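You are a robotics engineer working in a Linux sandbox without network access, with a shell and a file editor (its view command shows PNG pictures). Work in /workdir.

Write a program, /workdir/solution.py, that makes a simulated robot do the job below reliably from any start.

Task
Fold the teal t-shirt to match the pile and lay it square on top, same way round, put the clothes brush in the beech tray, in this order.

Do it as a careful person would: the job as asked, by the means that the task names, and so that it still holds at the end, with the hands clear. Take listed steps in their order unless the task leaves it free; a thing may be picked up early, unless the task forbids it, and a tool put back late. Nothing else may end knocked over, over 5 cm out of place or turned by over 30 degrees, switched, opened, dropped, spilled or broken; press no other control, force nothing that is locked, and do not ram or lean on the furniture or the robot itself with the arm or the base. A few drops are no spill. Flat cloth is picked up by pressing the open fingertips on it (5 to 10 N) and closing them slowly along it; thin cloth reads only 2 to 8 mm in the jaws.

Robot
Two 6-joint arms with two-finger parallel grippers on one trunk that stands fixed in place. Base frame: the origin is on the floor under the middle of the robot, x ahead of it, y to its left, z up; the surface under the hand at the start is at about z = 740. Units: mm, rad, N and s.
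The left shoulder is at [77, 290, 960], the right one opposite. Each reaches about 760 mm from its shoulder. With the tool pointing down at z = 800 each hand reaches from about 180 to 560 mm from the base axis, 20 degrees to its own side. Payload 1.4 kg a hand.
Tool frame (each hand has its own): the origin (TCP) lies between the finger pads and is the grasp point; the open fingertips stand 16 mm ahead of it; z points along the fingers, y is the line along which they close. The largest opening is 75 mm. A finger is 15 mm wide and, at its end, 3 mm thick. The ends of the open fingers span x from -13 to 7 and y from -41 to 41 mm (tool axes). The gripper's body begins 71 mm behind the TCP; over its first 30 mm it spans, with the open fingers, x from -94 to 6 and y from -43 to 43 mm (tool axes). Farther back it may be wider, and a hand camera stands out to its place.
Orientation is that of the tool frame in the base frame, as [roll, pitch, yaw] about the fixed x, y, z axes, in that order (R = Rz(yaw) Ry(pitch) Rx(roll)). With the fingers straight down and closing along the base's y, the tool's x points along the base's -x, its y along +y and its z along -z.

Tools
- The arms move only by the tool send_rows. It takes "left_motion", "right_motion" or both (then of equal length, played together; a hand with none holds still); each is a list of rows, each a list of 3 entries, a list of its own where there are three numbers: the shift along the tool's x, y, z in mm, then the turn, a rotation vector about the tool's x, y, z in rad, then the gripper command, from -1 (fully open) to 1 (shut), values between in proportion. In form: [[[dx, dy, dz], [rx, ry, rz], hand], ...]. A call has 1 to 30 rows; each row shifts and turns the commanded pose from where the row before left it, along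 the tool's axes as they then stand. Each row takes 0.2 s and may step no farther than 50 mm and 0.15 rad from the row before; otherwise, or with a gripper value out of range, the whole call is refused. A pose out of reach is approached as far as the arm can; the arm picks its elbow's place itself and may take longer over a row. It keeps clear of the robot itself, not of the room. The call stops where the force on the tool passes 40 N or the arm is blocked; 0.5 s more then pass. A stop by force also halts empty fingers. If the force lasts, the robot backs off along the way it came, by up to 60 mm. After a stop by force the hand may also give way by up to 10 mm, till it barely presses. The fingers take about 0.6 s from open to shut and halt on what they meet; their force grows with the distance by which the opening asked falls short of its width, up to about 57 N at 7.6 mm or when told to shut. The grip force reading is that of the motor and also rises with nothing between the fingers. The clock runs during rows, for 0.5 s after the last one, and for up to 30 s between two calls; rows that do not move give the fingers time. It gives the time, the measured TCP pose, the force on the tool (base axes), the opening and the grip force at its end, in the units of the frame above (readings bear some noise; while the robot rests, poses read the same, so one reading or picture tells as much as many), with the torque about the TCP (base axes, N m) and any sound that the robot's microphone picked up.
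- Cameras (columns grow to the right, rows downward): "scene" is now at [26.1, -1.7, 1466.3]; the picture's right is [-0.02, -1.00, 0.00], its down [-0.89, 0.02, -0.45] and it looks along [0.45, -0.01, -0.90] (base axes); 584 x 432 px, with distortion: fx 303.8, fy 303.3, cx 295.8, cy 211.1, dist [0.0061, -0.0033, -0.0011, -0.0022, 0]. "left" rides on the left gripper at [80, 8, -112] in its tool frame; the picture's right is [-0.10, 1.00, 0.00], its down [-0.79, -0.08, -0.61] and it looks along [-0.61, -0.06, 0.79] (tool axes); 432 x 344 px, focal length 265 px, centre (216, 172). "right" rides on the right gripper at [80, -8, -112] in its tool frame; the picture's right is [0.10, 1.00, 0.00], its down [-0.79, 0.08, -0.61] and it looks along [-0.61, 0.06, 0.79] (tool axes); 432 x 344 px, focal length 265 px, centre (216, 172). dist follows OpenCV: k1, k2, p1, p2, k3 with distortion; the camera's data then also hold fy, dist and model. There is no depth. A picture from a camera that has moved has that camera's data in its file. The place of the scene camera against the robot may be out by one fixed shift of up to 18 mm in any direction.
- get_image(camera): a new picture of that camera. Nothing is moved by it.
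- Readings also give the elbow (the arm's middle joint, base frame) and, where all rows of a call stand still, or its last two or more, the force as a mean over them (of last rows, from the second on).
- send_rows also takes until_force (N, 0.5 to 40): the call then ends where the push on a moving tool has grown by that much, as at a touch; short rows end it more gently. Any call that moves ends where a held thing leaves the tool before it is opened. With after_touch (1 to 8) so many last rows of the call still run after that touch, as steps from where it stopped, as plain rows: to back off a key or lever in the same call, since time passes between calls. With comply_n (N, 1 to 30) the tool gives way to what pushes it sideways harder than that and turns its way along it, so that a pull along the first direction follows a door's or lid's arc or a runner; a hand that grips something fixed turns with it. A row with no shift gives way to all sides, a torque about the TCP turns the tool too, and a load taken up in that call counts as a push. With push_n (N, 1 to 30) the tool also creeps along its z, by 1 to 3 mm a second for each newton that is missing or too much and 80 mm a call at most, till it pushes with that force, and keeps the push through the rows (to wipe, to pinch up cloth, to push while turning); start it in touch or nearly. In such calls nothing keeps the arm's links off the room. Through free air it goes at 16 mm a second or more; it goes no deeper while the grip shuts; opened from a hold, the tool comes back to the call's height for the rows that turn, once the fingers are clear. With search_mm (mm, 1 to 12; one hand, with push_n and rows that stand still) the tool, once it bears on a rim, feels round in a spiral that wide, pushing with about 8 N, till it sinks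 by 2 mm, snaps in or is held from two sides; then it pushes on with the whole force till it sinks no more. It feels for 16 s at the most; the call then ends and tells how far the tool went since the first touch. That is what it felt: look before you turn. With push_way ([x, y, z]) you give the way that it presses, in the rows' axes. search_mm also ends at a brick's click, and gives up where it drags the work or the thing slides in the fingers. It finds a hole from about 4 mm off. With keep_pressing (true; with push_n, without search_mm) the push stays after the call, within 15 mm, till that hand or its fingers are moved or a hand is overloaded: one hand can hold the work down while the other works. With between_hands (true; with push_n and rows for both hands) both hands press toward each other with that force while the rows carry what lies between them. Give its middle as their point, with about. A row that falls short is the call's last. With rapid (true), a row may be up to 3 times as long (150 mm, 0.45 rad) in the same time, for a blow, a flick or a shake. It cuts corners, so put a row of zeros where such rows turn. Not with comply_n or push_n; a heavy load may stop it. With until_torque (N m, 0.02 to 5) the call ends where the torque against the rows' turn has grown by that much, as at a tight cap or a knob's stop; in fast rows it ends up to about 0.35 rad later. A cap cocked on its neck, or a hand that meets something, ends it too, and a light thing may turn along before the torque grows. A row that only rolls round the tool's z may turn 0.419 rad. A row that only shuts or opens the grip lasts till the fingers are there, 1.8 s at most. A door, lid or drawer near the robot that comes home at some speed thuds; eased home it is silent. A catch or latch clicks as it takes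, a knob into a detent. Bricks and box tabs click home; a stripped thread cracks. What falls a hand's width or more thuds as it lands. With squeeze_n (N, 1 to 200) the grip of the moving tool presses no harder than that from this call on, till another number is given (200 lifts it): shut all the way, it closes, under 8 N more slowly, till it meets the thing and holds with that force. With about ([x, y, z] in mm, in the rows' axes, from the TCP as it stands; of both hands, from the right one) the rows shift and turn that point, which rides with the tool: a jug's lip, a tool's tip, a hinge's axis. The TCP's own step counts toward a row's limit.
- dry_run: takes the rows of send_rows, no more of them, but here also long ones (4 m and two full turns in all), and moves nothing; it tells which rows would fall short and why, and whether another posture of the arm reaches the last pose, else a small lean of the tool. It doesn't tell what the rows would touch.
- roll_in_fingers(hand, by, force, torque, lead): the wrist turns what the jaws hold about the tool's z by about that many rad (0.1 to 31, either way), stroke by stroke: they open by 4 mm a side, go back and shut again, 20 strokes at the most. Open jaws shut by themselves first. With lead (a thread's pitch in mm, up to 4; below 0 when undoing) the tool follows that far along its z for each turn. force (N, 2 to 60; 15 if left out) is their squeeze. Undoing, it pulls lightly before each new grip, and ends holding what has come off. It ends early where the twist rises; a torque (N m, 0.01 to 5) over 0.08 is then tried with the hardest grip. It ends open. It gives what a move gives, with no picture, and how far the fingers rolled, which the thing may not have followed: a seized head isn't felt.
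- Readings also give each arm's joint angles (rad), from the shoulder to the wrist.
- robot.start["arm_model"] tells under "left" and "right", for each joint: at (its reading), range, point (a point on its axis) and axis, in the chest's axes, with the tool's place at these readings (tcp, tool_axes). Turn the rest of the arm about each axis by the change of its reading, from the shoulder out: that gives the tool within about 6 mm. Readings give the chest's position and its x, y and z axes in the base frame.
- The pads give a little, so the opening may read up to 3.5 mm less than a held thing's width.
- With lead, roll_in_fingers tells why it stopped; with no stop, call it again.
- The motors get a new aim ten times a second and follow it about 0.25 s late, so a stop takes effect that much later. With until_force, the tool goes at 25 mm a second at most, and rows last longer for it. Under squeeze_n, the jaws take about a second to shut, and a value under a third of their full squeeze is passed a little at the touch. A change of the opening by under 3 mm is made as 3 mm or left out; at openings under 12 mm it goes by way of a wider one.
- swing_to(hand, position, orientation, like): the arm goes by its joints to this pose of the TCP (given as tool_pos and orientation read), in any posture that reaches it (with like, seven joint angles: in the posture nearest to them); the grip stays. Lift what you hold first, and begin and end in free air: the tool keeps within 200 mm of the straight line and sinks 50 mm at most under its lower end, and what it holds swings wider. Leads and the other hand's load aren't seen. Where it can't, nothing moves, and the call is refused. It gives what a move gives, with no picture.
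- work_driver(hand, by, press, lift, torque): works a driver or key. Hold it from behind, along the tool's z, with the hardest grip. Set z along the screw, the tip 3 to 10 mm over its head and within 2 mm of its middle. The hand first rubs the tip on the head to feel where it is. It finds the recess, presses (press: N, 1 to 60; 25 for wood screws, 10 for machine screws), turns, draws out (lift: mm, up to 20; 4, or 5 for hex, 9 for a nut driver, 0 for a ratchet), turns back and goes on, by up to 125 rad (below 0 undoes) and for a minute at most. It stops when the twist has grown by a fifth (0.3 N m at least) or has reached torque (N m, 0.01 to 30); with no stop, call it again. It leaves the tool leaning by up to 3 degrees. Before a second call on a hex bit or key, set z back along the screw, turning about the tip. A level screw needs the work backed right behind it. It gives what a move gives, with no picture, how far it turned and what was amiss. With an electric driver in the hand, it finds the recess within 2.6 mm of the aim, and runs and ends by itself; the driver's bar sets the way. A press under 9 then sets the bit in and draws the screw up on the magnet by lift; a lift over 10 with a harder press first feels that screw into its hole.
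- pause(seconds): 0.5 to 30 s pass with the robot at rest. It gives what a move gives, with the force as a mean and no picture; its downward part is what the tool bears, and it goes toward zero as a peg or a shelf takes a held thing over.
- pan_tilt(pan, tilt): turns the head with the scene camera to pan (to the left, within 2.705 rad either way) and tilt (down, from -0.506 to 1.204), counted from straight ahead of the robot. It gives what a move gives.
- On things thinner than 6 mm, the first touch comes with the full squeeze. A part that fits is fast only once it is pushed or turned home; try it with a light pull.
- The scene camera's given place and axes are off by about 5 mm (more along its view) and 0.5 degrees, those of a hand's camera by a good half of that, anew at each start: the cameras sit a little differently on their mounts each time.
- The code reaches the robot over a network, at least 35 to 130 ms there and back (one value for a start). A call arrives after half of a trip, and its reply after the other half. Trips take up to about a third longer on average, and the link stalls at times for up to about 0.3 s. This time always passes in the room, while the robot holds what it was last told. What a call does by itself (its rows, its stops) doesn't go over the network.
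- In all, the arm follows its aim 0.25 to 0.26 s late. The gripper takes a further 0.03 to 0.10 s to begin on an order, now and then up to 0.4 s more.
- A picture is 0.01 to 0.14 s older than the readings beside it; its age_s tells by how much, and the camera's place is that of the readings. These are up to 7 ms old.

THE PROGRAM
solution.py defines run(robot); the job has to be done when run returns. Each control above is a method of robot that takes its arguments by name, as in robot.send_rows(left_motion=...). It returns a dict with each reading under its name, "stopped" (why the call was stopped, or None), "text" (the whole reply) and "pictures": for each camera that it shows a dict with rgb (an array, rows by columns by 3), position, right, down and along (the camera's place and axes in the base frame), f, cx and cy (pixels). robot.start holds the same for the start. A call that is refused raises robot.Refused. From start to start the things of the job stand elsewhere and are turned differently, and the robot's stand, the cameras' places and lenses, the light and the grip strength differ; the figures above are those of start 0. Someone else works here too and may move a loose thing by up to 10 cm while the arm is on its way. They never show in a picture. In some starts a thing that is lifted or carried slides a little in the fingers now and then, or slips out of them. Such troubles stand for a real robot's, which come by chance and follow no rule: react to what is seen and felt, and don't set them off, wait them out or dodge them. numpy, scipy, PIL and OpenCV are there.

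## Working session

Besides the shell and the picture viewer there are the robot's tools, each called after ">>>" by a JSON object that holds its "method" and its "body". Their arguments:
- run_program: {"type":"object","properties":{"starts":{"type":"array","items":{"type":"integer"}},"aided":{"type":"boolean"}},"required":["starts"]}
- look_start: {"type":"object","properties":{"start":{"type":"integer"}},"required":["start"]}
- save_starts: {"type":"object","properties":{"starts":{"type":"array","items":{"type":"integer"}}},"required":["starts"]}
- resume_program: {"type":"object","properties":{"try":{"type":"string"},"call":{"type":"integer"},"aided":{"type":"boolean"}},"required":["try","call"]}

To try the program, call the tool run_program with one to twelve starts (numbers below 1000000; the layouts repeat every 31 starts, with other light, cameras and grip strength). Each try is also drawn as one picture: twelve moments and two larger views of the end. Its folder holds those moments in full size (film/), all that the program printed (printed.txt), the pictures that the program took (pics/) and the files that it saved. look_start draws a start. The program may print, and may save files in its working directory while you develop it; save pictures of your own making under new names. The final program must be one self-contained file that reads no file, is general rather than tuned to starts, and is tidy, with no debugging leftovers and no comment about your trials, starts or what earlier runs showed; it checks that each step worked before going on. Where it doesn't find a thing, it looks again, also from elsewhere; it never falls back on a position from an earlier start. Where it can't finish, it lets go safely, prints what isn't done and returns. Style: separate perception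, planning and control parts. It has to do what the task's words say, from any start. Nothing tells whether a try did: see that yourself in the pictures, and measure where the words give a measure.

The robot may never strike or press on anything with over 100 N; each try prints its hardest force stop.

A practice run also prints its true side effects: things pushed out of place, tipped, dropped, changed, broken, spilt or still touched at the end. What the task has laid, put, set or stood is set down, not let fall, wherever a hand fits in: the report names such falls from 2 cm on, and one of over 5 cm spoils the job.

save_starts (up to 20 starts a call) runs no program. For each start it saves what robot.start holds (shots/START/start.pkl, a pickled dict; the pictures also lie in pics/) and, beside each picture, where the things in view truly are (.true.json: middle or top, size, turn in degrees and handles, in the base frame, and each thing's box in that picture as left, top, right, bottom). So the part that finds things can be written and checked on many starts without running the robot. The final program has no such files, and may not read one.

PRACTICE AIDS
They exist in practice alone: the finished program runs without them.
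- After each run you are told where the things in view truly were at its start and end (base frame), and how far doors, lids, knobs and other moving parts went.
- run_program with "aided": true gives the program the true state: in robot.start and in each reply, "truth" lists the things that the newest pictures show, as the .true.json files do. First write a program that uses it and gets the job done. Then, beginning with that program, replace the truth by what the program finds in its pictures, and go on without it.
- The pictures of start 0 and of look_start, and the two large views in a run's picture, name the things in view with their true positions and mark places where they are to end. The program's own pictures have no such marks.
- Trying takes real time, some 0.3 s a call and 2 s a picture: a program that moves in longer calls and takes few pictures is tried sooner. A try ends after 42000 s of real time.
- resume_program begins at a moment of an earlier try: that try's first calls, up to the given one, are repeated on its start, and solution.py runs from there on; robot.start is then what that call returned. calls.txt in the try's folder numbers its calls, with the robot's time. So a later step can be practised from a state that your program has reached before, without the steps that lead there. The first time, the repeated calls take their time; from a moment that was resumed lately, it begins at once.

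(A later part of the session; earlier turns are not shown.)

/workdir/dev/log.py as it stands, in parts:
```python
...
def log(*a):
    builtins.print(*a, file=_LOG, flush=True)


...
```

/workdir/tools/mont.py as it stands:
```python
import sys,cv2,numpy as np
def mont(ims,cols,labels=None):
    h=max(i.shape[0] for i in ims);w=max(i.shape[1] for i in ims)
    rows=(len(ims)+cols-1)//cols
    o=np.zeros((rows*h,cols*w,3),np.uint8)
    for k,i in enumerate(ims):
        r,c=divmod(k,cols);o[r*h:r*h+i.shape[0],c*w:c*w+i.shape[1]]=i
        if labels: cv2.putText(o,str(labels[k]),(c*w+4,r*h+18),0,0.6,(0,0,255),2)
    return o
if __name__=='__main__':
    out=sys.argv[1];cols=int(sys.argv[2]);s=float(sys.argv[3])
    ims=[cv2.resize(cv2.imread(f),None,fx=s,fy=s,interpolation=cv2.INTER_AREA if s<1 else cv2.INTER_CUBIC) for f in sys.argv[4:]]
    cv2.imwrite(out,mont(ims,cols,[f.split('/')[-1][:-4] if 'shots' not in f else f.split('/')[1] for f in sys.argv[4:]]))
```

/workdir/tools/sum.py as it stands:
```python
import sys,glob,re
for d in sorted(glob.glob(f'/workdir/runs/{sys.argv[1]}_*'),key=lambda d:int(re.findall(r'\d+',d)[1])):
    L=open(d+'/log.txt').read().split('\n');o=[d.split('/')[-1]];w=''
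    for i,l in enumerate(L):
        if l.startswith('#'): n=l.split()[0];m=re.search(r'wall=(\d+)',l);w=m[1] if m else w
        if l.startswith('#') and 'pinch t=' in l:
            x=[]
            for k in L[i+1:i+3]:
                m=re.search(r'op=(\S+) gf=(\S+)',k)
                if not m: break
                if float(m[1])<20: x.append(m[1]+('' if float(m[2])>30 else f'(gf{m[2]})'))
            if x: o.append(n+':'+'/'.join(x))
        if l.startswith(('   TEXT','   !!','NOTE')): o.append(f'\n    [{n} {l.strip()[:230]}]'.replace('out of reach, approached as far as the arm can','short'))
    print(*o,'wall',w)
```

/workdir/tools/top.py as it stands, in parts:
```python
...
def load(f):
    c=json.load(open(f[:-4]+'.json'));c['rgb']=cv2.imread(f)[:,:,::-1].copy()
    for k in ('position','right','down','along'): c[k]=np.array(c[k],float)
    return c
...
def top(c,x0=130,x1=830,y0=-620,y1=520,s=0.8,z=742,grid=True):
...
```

>>> {"method": "run_program", "body": {"starts": [0,31,62,93,124,155], "aided": true}}

```text
start 0: the program ran to its end; ended at 60 s after 17 calls; force stops 0; side effects: none; picture: runs/010_start0/film.png
truly, at the start (base frame, mm): teal t-shirt middle [384.0, 37.0, 747.0], its own corners (two of the hem, then the upper outer ends) [[220.0, 198.0, 742.0], [202.0, -86.0, 742.0], [418.0, -202.0, 743.0], [496.0, 262.0, 743.0]], the middle of its top edge [573.0, 9.0, 746.0], 67% lying open; clothes brush middle [303.0, 333.0, 756.0], turned 114.0 degrees; tee tray top [519.0, -367.0, 745.0], turned -95.0 degrees; folded teal t-shirt middle [306.0, -395.0, 771.0], turned -91.0 degrees; folded teal t-shirt middle [303.0, -392.0, 750.0], turned -93.0 degrees
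truly, at the end (base frame, mm): teal t-shirt middle [374.0, 150.0, 746.0], its own corners (two of the hem, then the upper outer ends) [[341.0, -105.0, 742.0], [424.0, -105.0, 742.0], [300.0, 269.0, 741.0], [422.0, 287.0, 746.0]], the middle of its top edge [380.0, 368.0, 742.0], 52% lying open; clothes brush middle [272.0, 520.0, 756.0], turned 113.0 degrees; wheel knob middle [420.0, 530.0, 749.0], turned -90.0 degrees

start 31: the program ran to its end; ended at 56 s after 19 calls; force stops 0; side effects: none; picture: runs/010_start31/film.png
truly, at the start (base frame, mm): teal t-shirt middle [384.0, 37.0, 747.0], its own corners (two of the hem, then the upper outer ends) [[220.0, 198.0, 742.0], [202.0, -86.0, 742.0], [418.0, -202.0, 743.0], [496.0, 262.0, 743.0]], the middle of its top edge [573.0, 9.0, 746.0], 67% lying open; clothes brush middle [303.0, 333.0, 756.0], turned 114.0 degrees; tee tray top [519.0, -367.0, 745.0], turned -95.0 degrees; folded teal t-shirt middle [306.0, -395.0, 771.0], turned -91.0 degrees; folded teal t-shirt middle [303.0, -392.0, 750.0], turned -93.0 degrees; beech tray middle [519.0, -367.0, 752.0], turned -95.0 degrees
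truly, at the end (base frame, mm): teal t-shirt middle [370.0, 151.0, 747.0], its own corners (two of the hem, then the upper outer ends) [[330.0, -104.0, 742.0], [439.0, -99.0, 742.0], [299.0, 269.0, 741.0], [420.0, 280.0, 745.0]], the middle of its top edge [374.0, 369.0, 742.0], 53% lying open; clothes brush middle [273.0, 518.0, 756.0], turned 108.0 degrees; tee tray top [519.0, -367.0, 745.0], turned -95.0 degrees; wheel knob middle [420.0, 530.0, 749.0], turned -90.0 degrees

start 62: the program ran to its end; ended at 58 s after 17 calls; force stops 0; side effects: none; picture: runs/010_start62/film.png
truly, at the start (base frame, mm): teal t-shirt middle [384.0, 37.0, 747.0], its own corners (two of the hem, then the upper outer ends) [[220.0, 198.0, 742.0], [202.0, -86.0, 742.0], [418.0, -202.0, 743.0], [496.0, 262.0, 743.0]], the middle of its top edge [573.0, 9.0, 746.0], 67% lying open; clothes brush middle [303.0, 333.0, 756.0], turned 114.0 degrees; tee tray top [519.0, -367.0, 745.0], turned -95.0 degrees; folded teal t-shirt middle [306.0, -395.0, 771.0], turned -91.0 degrees; folded teal t-shirt middle [303.0, -392.0, 750.0], turned -93.0 degrees; beech tray middle [519.0, -367.0, 752.0], turned -95.0 degrees; wheel knob middle [420.0, 530.0, 749.0], turned -90.0 degrees
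truly, at the end (base frame, mm): teal t-shirt middle [374.0, 152.0, 747.0], its own corners (two of the hem, then the upper outer ends) [[306.0, -97.0, 742.0], [436.0, -103.0, 742.0], [327.0, 272.0, 741.0], [411.0, 284.0, 746.0]], the middle of its top edge [375.0, 369.0, 742.0], 58% lying open; clothes brush middle [270.0, 521.0, 756.0], turned 114.0 degrees; wheel knob middle [420.0, 530.0, 749.0], turned -90.0 degrees; beech tray middle [519.0, -367.0, 752.0], turned -95.0 degrees

start 93: the program ran to its end; ended at 61 s after 19 calls; force stops 0; side effects: none; picture: runs/010_start93/film.png
truly, at the start (base frame, mm): teal t-shirt middle [384.0, 37.0, 747.0], its own corners (two of the hem, then the upper outer ends) [[220.0, 198.0, 742.0], [202.0, -86.0, 742.0], [418.0, -202.0, 743.0], [496.0, 262.0, 743.0]], the middle of its top edge [573.0, 9.0, 746.0], 67% lying open; clothes brush middle [303.0, 333.0, 756.0], turned 114.0 degrees; tee tray top [519.0, -367.0, 745.0], turned -95.0 degrees; folded teal t-shirt middle [306.0, -395.0, 771.0], turned -91.0 degrees; folded teal t-shirt middle [303.0, -392.0, 750.0], turned -93.0 degrees; beech tray middle [519.0, -367.0, 752.0], turned -95.0 degrees
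truly, at the end (base frame, mm): teal t-shirt middle [374.0, 152.0, 747.0], its own corners (two of the hem, then the upper outer ends) [[336.0, -104.0, 742.0], [423.0, -107.0, 742.0], [303.0, 269.0, 741.0], [422.0, 290.0, 746.0]], the middle of its top edge [376.0, 370.0, 742.0], 53% lying open; clothes brush middle [270.0, 521.0, 756.0], turned 114.0 degrees; tee tray top [519.0, -367.0, 745.0], turned -95.0 degrees; wheel knob middle [420.0, 530.0, 749.0], turned -90.0 degrees

start 124: the program ran to its end; ended at 63 s after 19 calls; force stops 0; side effects: none; picture: runs/010_start124/film.png
truly, at the start (base frame, mm): teal t-shirt middle [384.0, 37.0, 747.0], its own corners (two of the hem, then the upper outer ends) [[220.0, 198.0, 742.0], [202.0, -86.0, 742.0], [418.0, -202.0, 743.0], [496.0, 262.0, 743.0]], the middle of its top edge [573.0, 9.0, 746.0], 67% lying open; clothes brush middle [303.0, 333.0, 756.0], turned 114.0 degrees; tee tray top [519.0, -367.0, 745.0], turned -95.0 degrees; folded teal t-shirt middle [306.0, -395.0, 771.0], turned -91.0 degrees; folded teal t-shirt middle [303.0, -392.0, 750.0], turned -93.0 degrees; beech tray middle [519.0, -367.0, 752.0], turned -95.0 degrees; wheel knob middle [420.0, 530.0, 749.0], turned -90.0 degrees
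truly, at the end (base frame, mm): teal t-shirt middle [372.0, 155.0, 747.0], its own corners (two of the hem, then the upper outer ends) [[324.0, -91.0, 742.0], [420.0, -98.0, 742.0], [305.0, 282.0, 741.0], [414.0, 284.0, 745.0]], the middle of its top edge [379.0, 372.0, 742.0], 54% lying open; clothes brush middle [270.0, 522.0, 756.0], turned 115.0 degrees; tee tray top [519.0, -367.0, 745.0], turned -95.0 degrees; wheel knob middle [420.0, 530.0, 749.0], turned -90.0 degrees

start 155: the program ran to its end; ended at 55 s after 17 calls; force stops 0; side effects: none; picture: runs/010_start155/film.png
truly, at the start (base frame, mm): teal t-shirt middle [384.0, 37.0, 747.0], its own corners (two of the hem, then the upper outer ends) [[220.0, 198.0, 742.0], [202.0, -86.0, 742.0], [418.0, -202.0, 743.0], [496.0, 262.0, 743.0]], the middle of its top edge [573.0, 9.0, 746.0], 67% lying open; clothes brush middle [303.0, 333.0, 756.0], turned 114.0 degrees; tee tray top [519.0, -367.0, 745.0], turned -95.0 degrees; folded teal t-shirt middle [306.0, -395.0, 771.0], turned -91.0 degrees; folded teal t-shirt middle [303.0, -392.0, 750.0], turned -93.0 degrees; beech tray middle [519.0, -367.0, 752.0], turned -95.0 degrees
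truly, at the end (base frame, mm): teal t-shirt middle [371.0, 151.0, 746.0], its own corners (two of the hem, then the upper outer ends) [[330.0, -107.0, 743.0], [422.0, -104.0, 742.0], [303.0, 271.0, 741.0], [422.0, 282.0, 745.0]], the middle of its top edge [375.0, 369.0, 742.0], 54% lying open; clothes brush middle [271.0, 520.0, 756.0], turned 113.0 degrees; wheel knob middle [420.0, 530.0, 749.0], turned -90.0 degrees
```

```bash
cd /workdir; python3 tools/sum.py 010; cat > tools/raw.py <<'E'
"""raw.py RUN tag:x0,x1,y0,y1[,z] ... : rectified crops of the scene pictures logged with these tags, one row per tag"""
import sys,glob,re,cv2,numpy as np
sys.path.insert(0,'/workdir/tools')
from top import *
import argparse
a=argparse.ArgumentParser();a.add_argument('run');a.add_argument('t',nargs='+');a.add_argument('-k',type=int,nargs='*');a.add_argument('-w',type=int,default=320);a.add_argument('-c',type=int,default=0);a=a.parse_args()
D=[d for d in sorted(glob.glob(f'/workdir/runs/{a.run}_*'),key=lambda d:[int(x) for x in re.findall(r'\d+',d)]) if not a.k or int(re.findall(r'\d+',d)[1]) in a.k]
rows=[]
for t in a.t:
    tag,b=t.split(':');b=[float(x) for x in b.split(',')];ims=[];lab=[]
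    for d in D:
        tags=[(l.split()+[''])[3] for l in open(d+'/log.txt') if re.match(r'#\d+ pic scene',l)]
        F=sorted(glob.glob(d+'/pics/*scene.png'))[-len(tags):]
        I=[i for i,x in enumerate(tags) if x==tag] or [-1]
        ims.append(top(load(F[I[-1]]),*b[:4],a.w/(b[3]-b[2]),(b+[748])[4]));lab.append(re.findall(r'\d+',d)[1]+' '+tags[I[-1]])
    rows.append(mont(ims,a.c or len(D),lab))
w=min(r.shape[1] for r in rows)
cv2.imwrite('/workdir/v/a.png',np.vstack([r[:,:w] for r in rows]))
E
python3 tools/raw.py 010 strip:200,540,-140,420 pulled:180,650,-480,250,780 hang:250,750,-750,-200,800 end:150,500,-570,-220,800
```

```text
010_start0 #5:4.8(gf9) #8:2.7 
    [#16 TEXT ['right hand short: row 13 (row 13: the arm would meet the other arm; short by 12.0 mm and 0.017 rad)', 'stops so far: 1', 'stopped in row 14 (left hand): the arm was blocked (arm near] wall 374
010_start31 #5:3.2 #8:3.8(gf10) 
    [#16 TEXT ['left hand short: row 13 (row 13: the arm would meet the other arm; short by 17.0 mm and 0.017 rad)', 'right hand short: row 13 (row 13: the a] 
    [#17 TEXT ['right hand short: row 1 (row 1: the arm would meet the other arm; short by 9.0 mm and 0.0 rad)']] 
    [#18 TEXT ['right hand short: row 1 (row 1: the arm would meet the other arm; short by 5.0 mm and 0.0 rad)']] wall 298
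010_start62 #5:3.8(gf6) #8:3.8(gf7) 
    [#16 TEXT ['right hand short: row 13 (row 13: the arm would meet the other arm; short by 12.0 mm and 0.017 rad)', 'stops so far: 1', 'stopped in row 14 (left hand): the arm was blocked (arm near] wall 338
010_start93 #5:4.5(gf11) #8:4.0(gf10) 
    [#16 TEXT ['left hand short: row 13 (row 13: the arm would meet the other arm; short by 12.0 mm and 0.017 rad)', 'right hand short: row 13 (row 13: the a] 
    [#17 TEXT ['right hand short: row 1 (row 1: the arm would meet the other arm; short by 10.0 mm and 0.0 rad)']] 
    [#18 TEXT ['right hand short: row 1 (row 1: the arm would meet the other arm; short by 3.0 mm and 0.0 rad)']] wall 403
010_start124 #5:4.8(gf8) #8:2.8 
    [#16 TEXT ['left hand short: row 13 (row 13: the arm would meet the other arm; short by 20.0 mm and 0.017 rad)', 'right hand short: row 13 (row 13: the a] 
    [#17 TEXT ['right hand short: row 1 (row 1: the arm would meet the other arm; short by 7.0 mm and 0.0 rad)']] 
    [#18 TEXT ['right hand short: row 1 (row 1: the arm would meet the other arm; short by 4.0 mm and 0.0 rad)']] wall 426
010_start155 #5:3.0 #8:3.9(gf7) 
    [#16 TEXT ['right hand short: row 13 (row 13: the arm would meet the other arm; short by 12.0 mm and 0.017 rad)', 'stops so far: 1', 'stopped in row 14 (left hand): the arm was blocked (arm near] wall 301
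```

View /workdir/v/a.png

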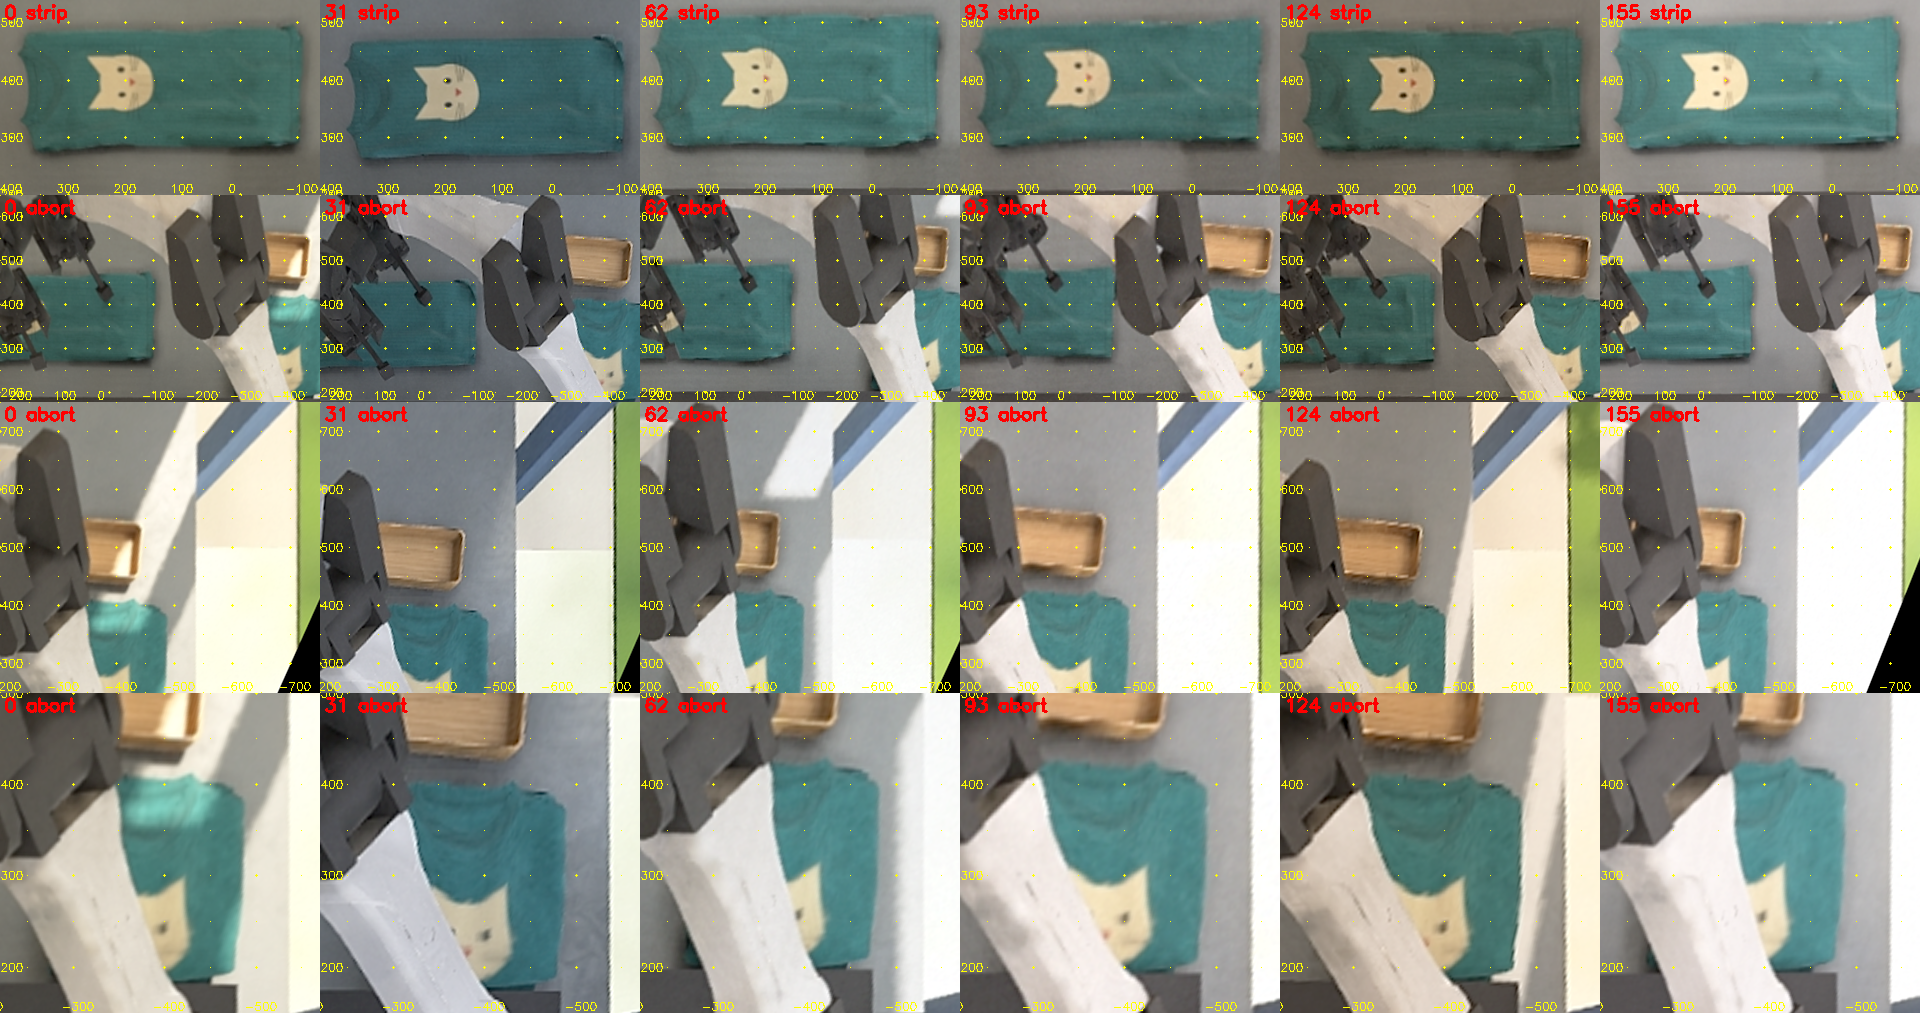

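```bash
cd /workdir && ls && cat src/a_head.py src/c_kin.py
```

```text
__pycache__
dev
mk.sh
pics
runs
shots
solution.py
src
start0
tools
v
"""Folds the teal t-shirt, lays it on the pile, then puts the clothes brush in the tray.

Lengths are in mm and angles in degrees, in the robot's base frame, unless a name says otherwise.
"""
import math
from dataclasses import dataclass, field

import cv2
import numpy as np
from scipy.optimize import least_squares
from scipy.spatial.transform import Rotation

HANDS = ("left", "right")
SIDE = {"left": 1.0, "right": -1.0}
UP = np.array([0.0, 0.0, 1.0])
TABLE_Z = 740.0


class Trouble(Exception):
    """A step has not worked."""


def norm(v):
    return float(np.linalg.norm(v))


def unit(v):
    return np.asarray(v, float) / max(norm(v), 1e-9)


def way(angle):
    """The level unit vector of a heading."""
    return np.array([math.cos(math.radians(angle)), math.sin(math.radians(angle))])


def heading(v):
    return math.degrees(math.atan2(v[1], v[0]))


def wrap(angle, period=360.0):
    return (angle + period / 2) % period - period / 2


def at(xy, z):
    return np.array([xy[0], xy[1], z], float)


def turn(rotvec):
    return cv2.Rodrigues(np.asarray(rotvec, float))[0]


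def rotvec_of(axes):
    return Rotation.from_matrix(axes).as_rotvec()


# ---------------------------------------------------------------------------------------------
# Planning: the arms' geometry
# ---------------------------------------------------------------------------------------------

FINGERTIP = np.array([-3.0, 0.0, 16.0])
WRIST = np.array([-44.0, 0.0, -166.3])
UPPER_ARM, FOREARM, WRIST_LINK, SHOULDER_Z = 264.0, 252.2, 74.0, 960.0
JOINT_GIVE = np.array([1.0, 1.0, 0.6, 5.0, 4.6, 4.6]) / 80e3  # rad per N mm
PLATE_CORNER = np.array([152.0, 402.0, 908.0])  # the plate that carries the arms: x, |y|, z
# Spheres round a hand, in tool axes (x, y, z, radius): camera, body, wrist.
HAND_HULL = np.array([[90, 0, -125, 27], [6, 46, -71, 3], [6, -46, -71, 3], [-94, 46, -71, 3], [-94, -46, -71, 3],
                      [-70, 0, -95, 28], [35, 0, -115, 20], [-44, 0, -125, 42], [-44, 0, -170, 55]], float)


def arm_base(hand):
    return np.array([60.0, 300.0 * SIDE[hand]])


def tool_axes(yaw=0.0, lean=0.0, toward=None):
    """Fingers down, closing square to the heading yaw, their tips leaning toward a heading (yaw if left out)."""
    upright = turn(UP * math.radians(yaw)) @ np.diag([-1.0, 1.0, -1.0])
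    hinge = at(way((yaw if toward is None else toward) - 90), 0)
    return turn(hinge * math.radians(lean)) @ upright


class Arm:
    """An arm's posture for a given place of its fingertips and given tool axes (joint angles in rad)."""

    def __init__(self, hand, tip, axes):
        self.tip, self.axes = tip, axes
        self.tcp = tip - axes @ FINGERTIP
        self.wrist = self.tcp + axes @ WRIST
        self.base = at(arm_base(hand), SHOULDER_Z)
        ahead = at(unit((self.wrist - self.base)[:2]), 0)
        self.hinge = np.array([-ahead[1], ahead[0], 0.0])
        pitch = math.atan2(axes[:, 2] @ ahead, axes[2, 2]) % (2 * math.pi)
        self.cuff = self.wrist - WRIST_LINK * (ahead * math.sin(pitch) + UP * math.cos(pitch))
        self.shoulder = self.base + 20.0 * ahead
        span = self.cuff - self.shoulder
        self.stretch = norm(span)
        bend = math.acos(min(1, max(-1, (self.stretch ** 2 - UPPER_ARM ** 2 - FOREARM ** 2) / (2 * UPPER_ARM * FOREARM))))
        self.lift = math.atan2(span @ ahead, span[2]) - math.atan2(FOREARM * math.sin(bend), UPPER_ARM + FOREARM * math.cos(bend))
        self.bend = bend + 0.24
        self.nod = pitch - self.lift - self.bend
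        self.sway = math.asin(min(1, max(-1, axes[:, 2] @ self.hinge)))
        unrolled = ahead * math.cos(pitch) - UP * math.sin(pitch)
        self.roll = math.atan2(-unrolled @ axes[:, 1], unrolled @ axes[:, 0])
        self.elbow = self.shoulder + UPPER_ARM * (ahead * math.sin(self.lift) + UP * math.cos(self.lift))
        self.hull = self.tcp + HAND_HULL[:, :3] @ axes.T

    def strain(self, floor=TABLE_Z):
        """By how much each joint limit, and the room to the floor and to the robot's plate, is overstepped."""
        joints = [(self.stretch - 510) / 150, self.lift - 2.0, self.bend - 2.85, abs(self.nod) - 1.48,
                  abs(self.sway) - 1.3, abs(self.roll) - 2.0]
        beyond = self.hull.copy()
        beyond[:, 1] = np.abs(beyond[:, 1])
        beyond -= PLATE_CORNER
        to_plate = np.linalg.norm(np.maximum(beyond, 0), axis=1) + np.minimum(beyond.max(1), 0)
        radii = HAND_HULL[:, 3]
        return np.maximum(np.concatenate([joints, (floor + 5 + radii - self.hull[:, 2]) / 120, (radii + 22 - to_plate) / 120]), 0)

    def spheres(self):
        links = [self.shoulder + t * (self.elbow - self.shoulder) for t in (0, 0.25, 0.5, 0.75)]
        links += [self.elbow + t * (self.cuff - self.elbow) for t in (0, 0.25, 0.5, 0.75, 1)]
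        fingers = [self.tcp, self.tcp + self.axes @ np.array([-22.0, 0.0, -42.0])]
        return np.vstack([self.hull, links, fingers]), np.concatenate([HAND_HULL[:, 3], [52] * len(links), [16, 30]])

    def gaps_to(self, other):
        (a, radii_a), (b, radii_b) = self.spheres(), other.spheres()
        return (np.linalg.norm(a[:, None] - b, axis=2) - radii_b).min(1) - radii_a

    def give(self, force):
        """The shift and turn by which the soft joints yield to a force on the fingertips."""
        pivots = np.array([self.base, self.shoulder, self.elbow, self.cuff, self.wrist, self.wrist])
        hinges = np.array([UP, self.hinge, self.hinge, self.hinge, unit(np.cross(self.hinge, self.wrist - self.cuff)), self.axes[:, 2]])
        levers = np.cross(hinges, self.tip - pivots)
        angles = JOINT_GIVE * (levers @ force)
        return angles @ levers, angles @ hinges


def settle(tips, wishes, free=None, floor=TABLE_Z, other=None, level=False):
    """The tool axes nearest to the wished ones that the arms can take up, and the strain that is left.

    Turning about the direction free costs less. other is the posture of an arm that holds still.
    With level, a hand's two fingertips stay at the same height.
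    """
    hands = list(tips)
    tips = {h: at(tips[h], max(tips[h][2], floor)) for h in hands}
    weight = np.eye(3) if free is None else np.eye(3) - 0.6 * np.outer(free, free)

    def strains(turns):
        arms = [Arm(h, tips[h], turn(r) @ wishes[h]) for h, r in zip(hands, turns.reshape(-1, 3))]
        parts = [arm.strain(floor) for arm in arms]
        parts += [[level * arm.axes[2, 1]] for arm in arms]
        arms += [other] if other else []
        if len(arms) == 2:
            parts.append(np.maximum(25 - arms[0].gaps_to(arms[1]), 0) / 200)
        return np.concatenate(parts)

    def costs(turns):
        return np.concatenate([(turns.reshape(-1, 3) @ weight).ravel(), 15 * strains(turns)])

    def lean_out(h):
        hinge = at(way(heading(tips[h][:2] - arm_base(h)) - 90), 0)
        return min((hinge * a for a in np.arange(-0.4, 1.9, 0.1)),
                   key=lambda r: math.hypot(norm(r), 15 * norm(Arm(h, tips[h], turn(r) @ wishes[h]).strain(floor))))

    turns = np.zeros(3 * len(hands))
    if np.abs(strains(turns)).max() > 0.01:
        first = np.concatenate([lean_out(h) for h in hands])
        turns = first + least_squares(lambda r: costs(first + r), turns, bounds=(-0.7, 0.7), x_scale=0.1, max_nfev=40, ftol=1e-3).x
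    return {h: turn(r) @ wishes[h] for h, r in zip(hands, turns.reshape(-1, 3))}, np.abs(strains(turns)).max()


@dataclass
class Stop:
    """A point on the hands' way: fingertip places, wished tool axes and openings, each by hand.

    What is left out stays as it was. The way there is made in steps of at most pace mm, in rows rows at least.
    """
    tips: dict
    axes: dict = field(default_factory=dict)
    opening: float = None
    pace: float = 30.0
    rows: int = 1
    free: np.ndarray = None
    floor: float = TABLE_Z
    press: float = 0.0
```

```bash
cd /workdir && cat src/e_ctl.py dev/log.py dev/e7.py mk.sh
```

```text
# ---------------------------------------------------------------------------------------------
# Control: moving the arms
# ---------------------------------------------------------------------------------------------

FULL_OPENING = 75.0


class Hands:
    """Plays ways on the robot and keeps track of what each hand was last told."""

    def __init__(self, robot):
        self.robot = robot
        self.reply = robot.start
        self.told = {h: self.pose(h) for h in HANDS}
        self.aim = dict(self.told)
        self.jaws = {h: 0.0 if self.grip_force(h) > 5 else min(self.opening(h), FULL_OPENING) for h in HANDS}

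    def pose(self, hand):
        axes = Rotation.from_euler("xyz", self.reply[hand + "_orientation"]).as_matrix()
        return np.array(self.reply[hand + "_tool_pos"], float) + axes @ FINGERTIP, axes

    def tip(self, hand):
        return self.pose(hand)[0]

    def opening(self, hand):
        return self.reply[hand + "_opening"]

    def grip_force(self, hand):
        return self.reply[hand + "_grasp_force"]

    def move(self, *stops):
        """Takes the hands through the stops."""
        hands = [h for h in HANDS if any(h in stop.tips for stop in stops)]
        course = [{h: (*self.told[h], self.jaws[h]) for h in hands}]
        for stop in stops:
            course += self.leg(course[-1], stop)
        course = course[1:]
        size = math.ceil(len(course) / math.ceil(len(course) / 30))
        for first in range(0, len(course), size):
            part = course[first:first + size]
            if not self.send(part):
                self.catch_up(part[-1])

    def leg(self, start, stop):
        """The poses, row by row, that lead from start to a stop."""
        other = next((Arm(h, *self.aim[h]) for h in HANDS if h not in stop.tips), None)
        wishes = {h: stop.axes.get(h, self.aim[h][1]) for h in stop.tips}
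        axes, self.strain = settle(stop.tips, wishes, stop.free, stop.floor, other)
        end = dict(start)
        for h, tip in stop.tips.items():
            self.aim[h] = (np.array(tip, float), axes[h])
            shift, twist = Arm(h, *self.aim[h]).give(stop.press * UP)
            end[h] = (tip - shift, turn(-twist) @ axes[h], start[h][2] if stop.opening is None else stop.opening)
        poses = [start]
        for pose in self.between(start, end, stop.pace, stop.rows):
            if min(pose[h][0][2] for h in stop.tips) > stop.floor + 8:
                eased, _ = settle({h: pose[h][0] for h in stop.tips}, {h: pose[h][1] for h in stop.tips}, stop.free, stop.floor, other)
                pose.update({h: (pose[h][0], eased[h], pose[h][2]) for h in eased})
            poses += self.between(poses[-1], pose, 49, 1, 0.148)
        return poses[1:]

    @staticmethod
    def between(start, end, pace, rows, turn_pace=0.12):
        turns = {h: rotvec_of(start[h][1].T @ end[h][1]) for h in start}
        for h in start:
            travel = norm(end[h][0] - start[h][0]) + 17 * norm(turns[h])
            rows = max(rows, math.ceil(travel / pace), math.ceil(norm(turns[h]) / turn_pace))
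        return [{h: (start[h][0] + t * (end[h][0] - start[h][0]), start[h][1] @ turn(t * turns[h]),
                     start[h][2] + t * (end[h][2] - start[h][2])) for h in start} for t in np.arange(1, rows + 1) / rows]

    def send(self, poses):
        """One call of rows. Tells whether they were all played in full."""
        motion = {}
        for h in poses[0]:
            rows = []
            for tip, axes, jaws in (pose[h] for pose in poses):
                last_tip, last_axes = self.told[h]
                shift = last_axes.T @ (tip - axes @ FINGERTIP - last_tip) + FINGERTIP
                grip = float(np.clip(1 - 2 * jaws / FULL_OPENING, -1, 1))
                rows.append([shift.tolist(), rotvec_of(last_axes.T @ axes).tolist(), grip])
                self.told[h], self.jaws[h] = (tip, axes), jaws
            motion[h + "_motion"] = rows
        self.reply = self.robot.send_rows(**motion)
        short = [h for h in poses[0] if self.reply["stopped"] or h + " hand out of reach" in self.reply["text"]]
        for h in short:
            self.told[h] = self.pose(h)
        return not short

    def catch_up(self, pose):
        """After a call that fell short: goes on to its last pose if that is near, else gives up."""
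        here = {h: (*self.told[h], self.jaws[h]) for h in pose}
        if max(norm(here[h][0] - pose[h][0]) for h in pose) > 60:
            self.aim.update({h: self.pose(h) for h in pose})
            raise Trouble("an arm could not follow its way")
        self.send(self.between(here, pose, 12, 2))

    def pinch(self, places, axes, opening, top=TABLE_Z, clear=18.0, press=6.0):
        """Presses the open fingertips on the cloth at the places and closes them along it."""
        def over(height, offsets=None):
            return {h: at(places[h] + (offsets[h] if offsets else 0), top + height) for h in places}

        self.move(Stop(over(clear + 45), axes, opening, pace=48), Stop(over(clear), axes, pace=18))
        trim = {h: np.clip(0.6 * (places[h] - self.tip(h)[:2]), -6, 6) for h in places}
        self.move(Stop(over(4, trim), axes, pace=6), Stop(over(3, trim), axes, pace=8, press=0.8 * press),
                  Stop(over(-1, trim), axes, 15, rows=math.ceil((opening - 15) / 6), press=press),
                  Stop(over(0, trim), axes, 0, press=press), Stop(over(3, trim), axes, rows=3, press=0.8 * press))


import time, builtins, os
_LOG = open("log.txt", "w") if os.getcwd() != "/workdir" else None
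VARIANT_F = {303.8: 0, 285.2: 1, 287.4: 2, 233.2: 3, 235.1: 4, 303.0: 5, 262.6: 6, 267.3: 7, 288.2: 8, 285.3: 9, 263.4: 10, 294.4: 11}
_T0 = time.time()
_N = [0]
TRUTH = {}


def log(*a):
    builtins.print(*a, file=_LOG, flush=True)


def variant(robot):
    f = robot.start["pictures"]["scene"]["f"] if "scene" in robot.start.get("pictures", {}) else robot.get_image(camera="scene")["pictures"]["scene"]["f"]
    return VARIANT_F.get(f, 0)


def _send(self, poses, old=Hands.send):
    import traceback
    ok = old(self, poses)
    _N[0] += 1
    L = self.reply
    tag = ">".join(f.name for f in traceback.extract_stack()[-4:-1] if f.name not in ("move", "run", "<module>"))
    log(f"#{_N[0]} {tag} t={L['time_s']} wall={time.time()-_T0:.0f}", L['stopped'] or "")
    for h in poses[0]:
        p, R = self.pose(h)
        log(f"    {h[0]} tip={p.round()} err={np.round(p-poses[-1][h][0])} rot={np.degrees(norm(rotvec_of(R @ poses[-1][h][1].T))):.0f} z={R[:,2].round(2)} y={R[:,1].round(2)} F={np.round(L[h+'_ft_force'])} op={L[h+'_opening']} gf={L[h+'_grasp_force']:.0f}")
    extra = [l for l in L["text"].split("\n") if not l.startswith(("time_s", "left_", "right_", "left joints", "right joints", "chest", "head"))]
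    if extra:
        log("   TEXT", extra)
    return ok


def _leg(self, start, stop, old=Hands.leg):
    out = old(self, start, stop)
    if self.strain > 0.03:
        log("   !! strain", round(self.strain, 2), {h: np.round(p).tolist() for h, p in stop.tips.items()})
    return out


Hands.send, Hands.leg = _send, _leg


def pic(c, cam="scene", tag=""):
    r = c.robot.get_image(camera=cam)
    _N[0] += 1
    T = r.get("truth", [])
    log(f"#{_N[0]} pic {cam} {tag}")
    for t in T if isinstance(T, list) else T.get("things", []):
        TRUTH[t["name"]] = t
        if t["name"] == "teal t-shirt" and cam == "scene":
            I = lambda v: np.array(v).astype(int).tolist()
            log("   truth c", I(t["centre"]), "own", I(t["own_corners"]), "neck", I(t["neck"]), "top", t["top_z"], "open", t["lies_open"], "cor", I(np.array(t["corners"])[:, :2]))
    return r["pictures"][cam]


def park(c):
    up = {h: np.array([max(c.aim[h][0][0], 270), c.aim[h][0][1], max(c.aim[h][0][2], 870)]) for h in HANDS}
    c.move(Stop(up, pace=45), Stop({h: at((320, 400 * SIDE[h]), 930) for h in HANDS}, {h: tool_axes(20 * SIDE[h]) for h in HANDS}, pace=48))


def bar(mid, th, L, z):
    e = way(th) * L / 2
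    return {"left": at(np.array(mid) + e, z), "right": at(np.array(mid) - e, z)}


def level(hand, xy, yaw, lean=0):
    return settle({hand: at(xy, 742)}, {hand: tool_axes(yaw, lean)}, at(way(yaw + 90), 0), level=True)[0]


def japan(c, zrev=925, L=432, near=255, y0=40, end=-165, hem_in=0):
    p = np.array([223., 123]) + hem_in * np.array([-.18, -.98])
    c.pinch({"right": p}, level("right", p, 5), 38)
    c.move(Stop({"right": at((240, 115), 775)}, pace=15), Stop({"right": at((265, 95), 790)}, {"right": tool_axes(15, 35, 80)}))
    p = np.array([559., 92])
    c.pinch({"left": p}, level("left", p, 0), 38)
    x0 = near + 18 - end
    A = lambda l, r: dict(left=l, right=r)
    K = lambda x, z, a, **k: Stop(bar((x, y0), 90, L, z), A(tool_axes(85, a, 0), tool_axes(95, a, 0)), free=np.array([0, 1., 0]), **k)
    c.move(Stop({"left": at(p, 800)}, pace=20),
           Stop(bar((425, 90), 15, 360, 840), A(tool_axes(15, 15, 0), tool_axes(25, 30, 60))),
           Stop(bar((420, 110), 42, 405, 940), A(tool_axes(40, 20, 0), tool_axes(45, 20, 30))),
           Stop(bar((400, y0), 70, L - 4, 1060), A(tool_axes(65, 35, 0), tool_axes(80, 30, 0))),
           K(x0 - 100, 1140, 45), K(x0 - 160, 1150, 45, pace=15))
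    xr = x0 + 15 + 1011 - zrev
    xe = x0 + end
    c.move(K(x0 - 135, 1110, 42, pace=15), K(x0 + 15, 1011, 35, pace=22), K(xr, zrev, 35, pace=22))
    c.move(K((xr + xe) / 2, (zrev + 755) / 2 + 15, 30, pace=20), K(xe + 25, 772, 20, pace=20), K(xe, 752, 20, pace=10))
    c.move(K(xe - 3, 758, 20, opening=30, rows=3), K(xe - 25, 778, 15, pace=10), K(xe - 20, 830, 5))
    park(c)
    pic(c, tag="strip")


def onto(c, h=30, pull=460, pile=(306, -395), inset=14, opening=46, uf=228, press=7, taut=2, peek=False):
    Q = np.array(TRUTH["teal t-shirt"]["corners"])[:, :2]
    X, Y = np.sort(Q[:, 0]), np.sort(Q[:, 1])
    y = Y[:2].mean() + uf
    P = dict(left=np.array([X[0] + 3 + inset, y]), right=np.array([X[3] - 3 - inset, y]))
    log("strip", P)
    R0, bad = settle({k: at(P[k], 745) for k in P}, dict(left=tool_axes(12, 18), right=tool_axes(28, 0)), np.array([0, 1., 0]), level=True)
    c.pinch(P, R0, opening, top=744, clear=26, press=press)
    a, b = c.tip("left")[:2], c.tip("right")[:2]
    m, L = (a + b) / 2, norm(a - b) + taut
    px, py = pile

    def K(mid, z, th, beta, al=0, L=L, **k):
        t = at(way(th), 0)
        Z = turn(UP * math.radians(th - 180))
        return Stop(bar(mid, th, L, z), dict(left=Z @ turn([0, -math.radians(al), 0]) @ R0["left"], right=turn(t * math.radians(-beta)) @ Z @ R0["right"]), free=t, **k)

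    D = lambda s, dx=0: m + [dx, -s]
    z = 745 + h
    f = np.array([px + 135, py])
    if h < 100:
        e = D(400, 10)
        c.move(K(D(12), 765, 180, 10, pace=10), K(D(max(h, 50)), z, 180, 25, pace=20), K(D(260), z, 180, 25, pace=22), K(D(330), max(z, 790), 172, 25, pace=22), K(e, 825, 160, 25, pace=22))
        pic(c, tag="pulled")
        ks = [K(e + [20, -5], 900, 150, 30, pace=22)]
    elif h < 200:
        e = D(330, 10)
        c.move(K(D(12), 765, 180, 10, pace=10), K(D(110), 840, 180, 20, pace=20), K(e, 880, 165, 25, pace=22))
        pic(c, tag="pulled")
        ks = []
    else:
        e = D(150, -40)
        c.move(K(D(0), 765, 180, 0, pace=10), K(D(30), 900, 180, 10, pace=20))
        pic(c, tag="pulled")
        ks = [K(D(50), 990, 170, 20, pace=20)]
    c.move(*ks, K(e + [60, 20], 1000, 135, 35, 10, pace=22), K((e + f) / 2 + [30, 0], 1038, 115, 40, 20, pace=22), K(f, 1040, 90, 40, 35, pace=18))
    pic(c, tag="hang")
    F = lambda x, z, beta, **k: K((px + x, py), z, 90, beta, 30, floor=781, **k)
    c.move(F(122, 1008, 38, pace=15), F(10, 900, 30, pace=20), F(-80, 822, 15, pace=20), F(-100, 797, 10, pace=10))
    c.move(F(-103, 800, 10, opening=32, rows=3), F(-110, 830, 5, L=L + 30, pace=10), F(-70, 880, 5, L=L + 60))
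    c.move(Stop(dict(left=at((320, 400), 930), right=at((330, -400), 950)), dict(left=tool_axes(20), right=tool_axes(-20)), pace=48),
           Stop(dict(right=at((200, -640), 950)), dict(right=tool_axes(-60)), pace=48))
    pic(c, tag="end")


def run(robot):
    v = variant(robot)
    log("variant", v)
    c = Hands(robot)
    try:
        park(c)
        B = lambda xy, z, o=None, **k: Stop({"left": at(xy, z)}, {"left": tool_axes(24)}, o, **k)
        c.move(B((303, 333), 820, 75), B((303, 333), 752, pace=15))
        c.move(B((303, 333), 752, 0), B((303, 333), 800, pace=15), B((270, 520), 800), B((270, 520), 752, pace=12), B((270, 520), 752, 75), B((270, 520), 850), B((320, 400), 930))
        japan(c, y0=140, hem_in=[0, 8][v % 2], zrev=[925, 925, 940, 940, 910, 910][v])
        onto(c, h=[32, 150, 300][v % 3], opening=[46, 64][v // 3])
    except Trouble:
        pic(c, tag="abort")
cd /workdir; cat src/[a-y]_*.py dev/log.py "$@" > solution.py; python3 -m py_compile solution.py; date
```

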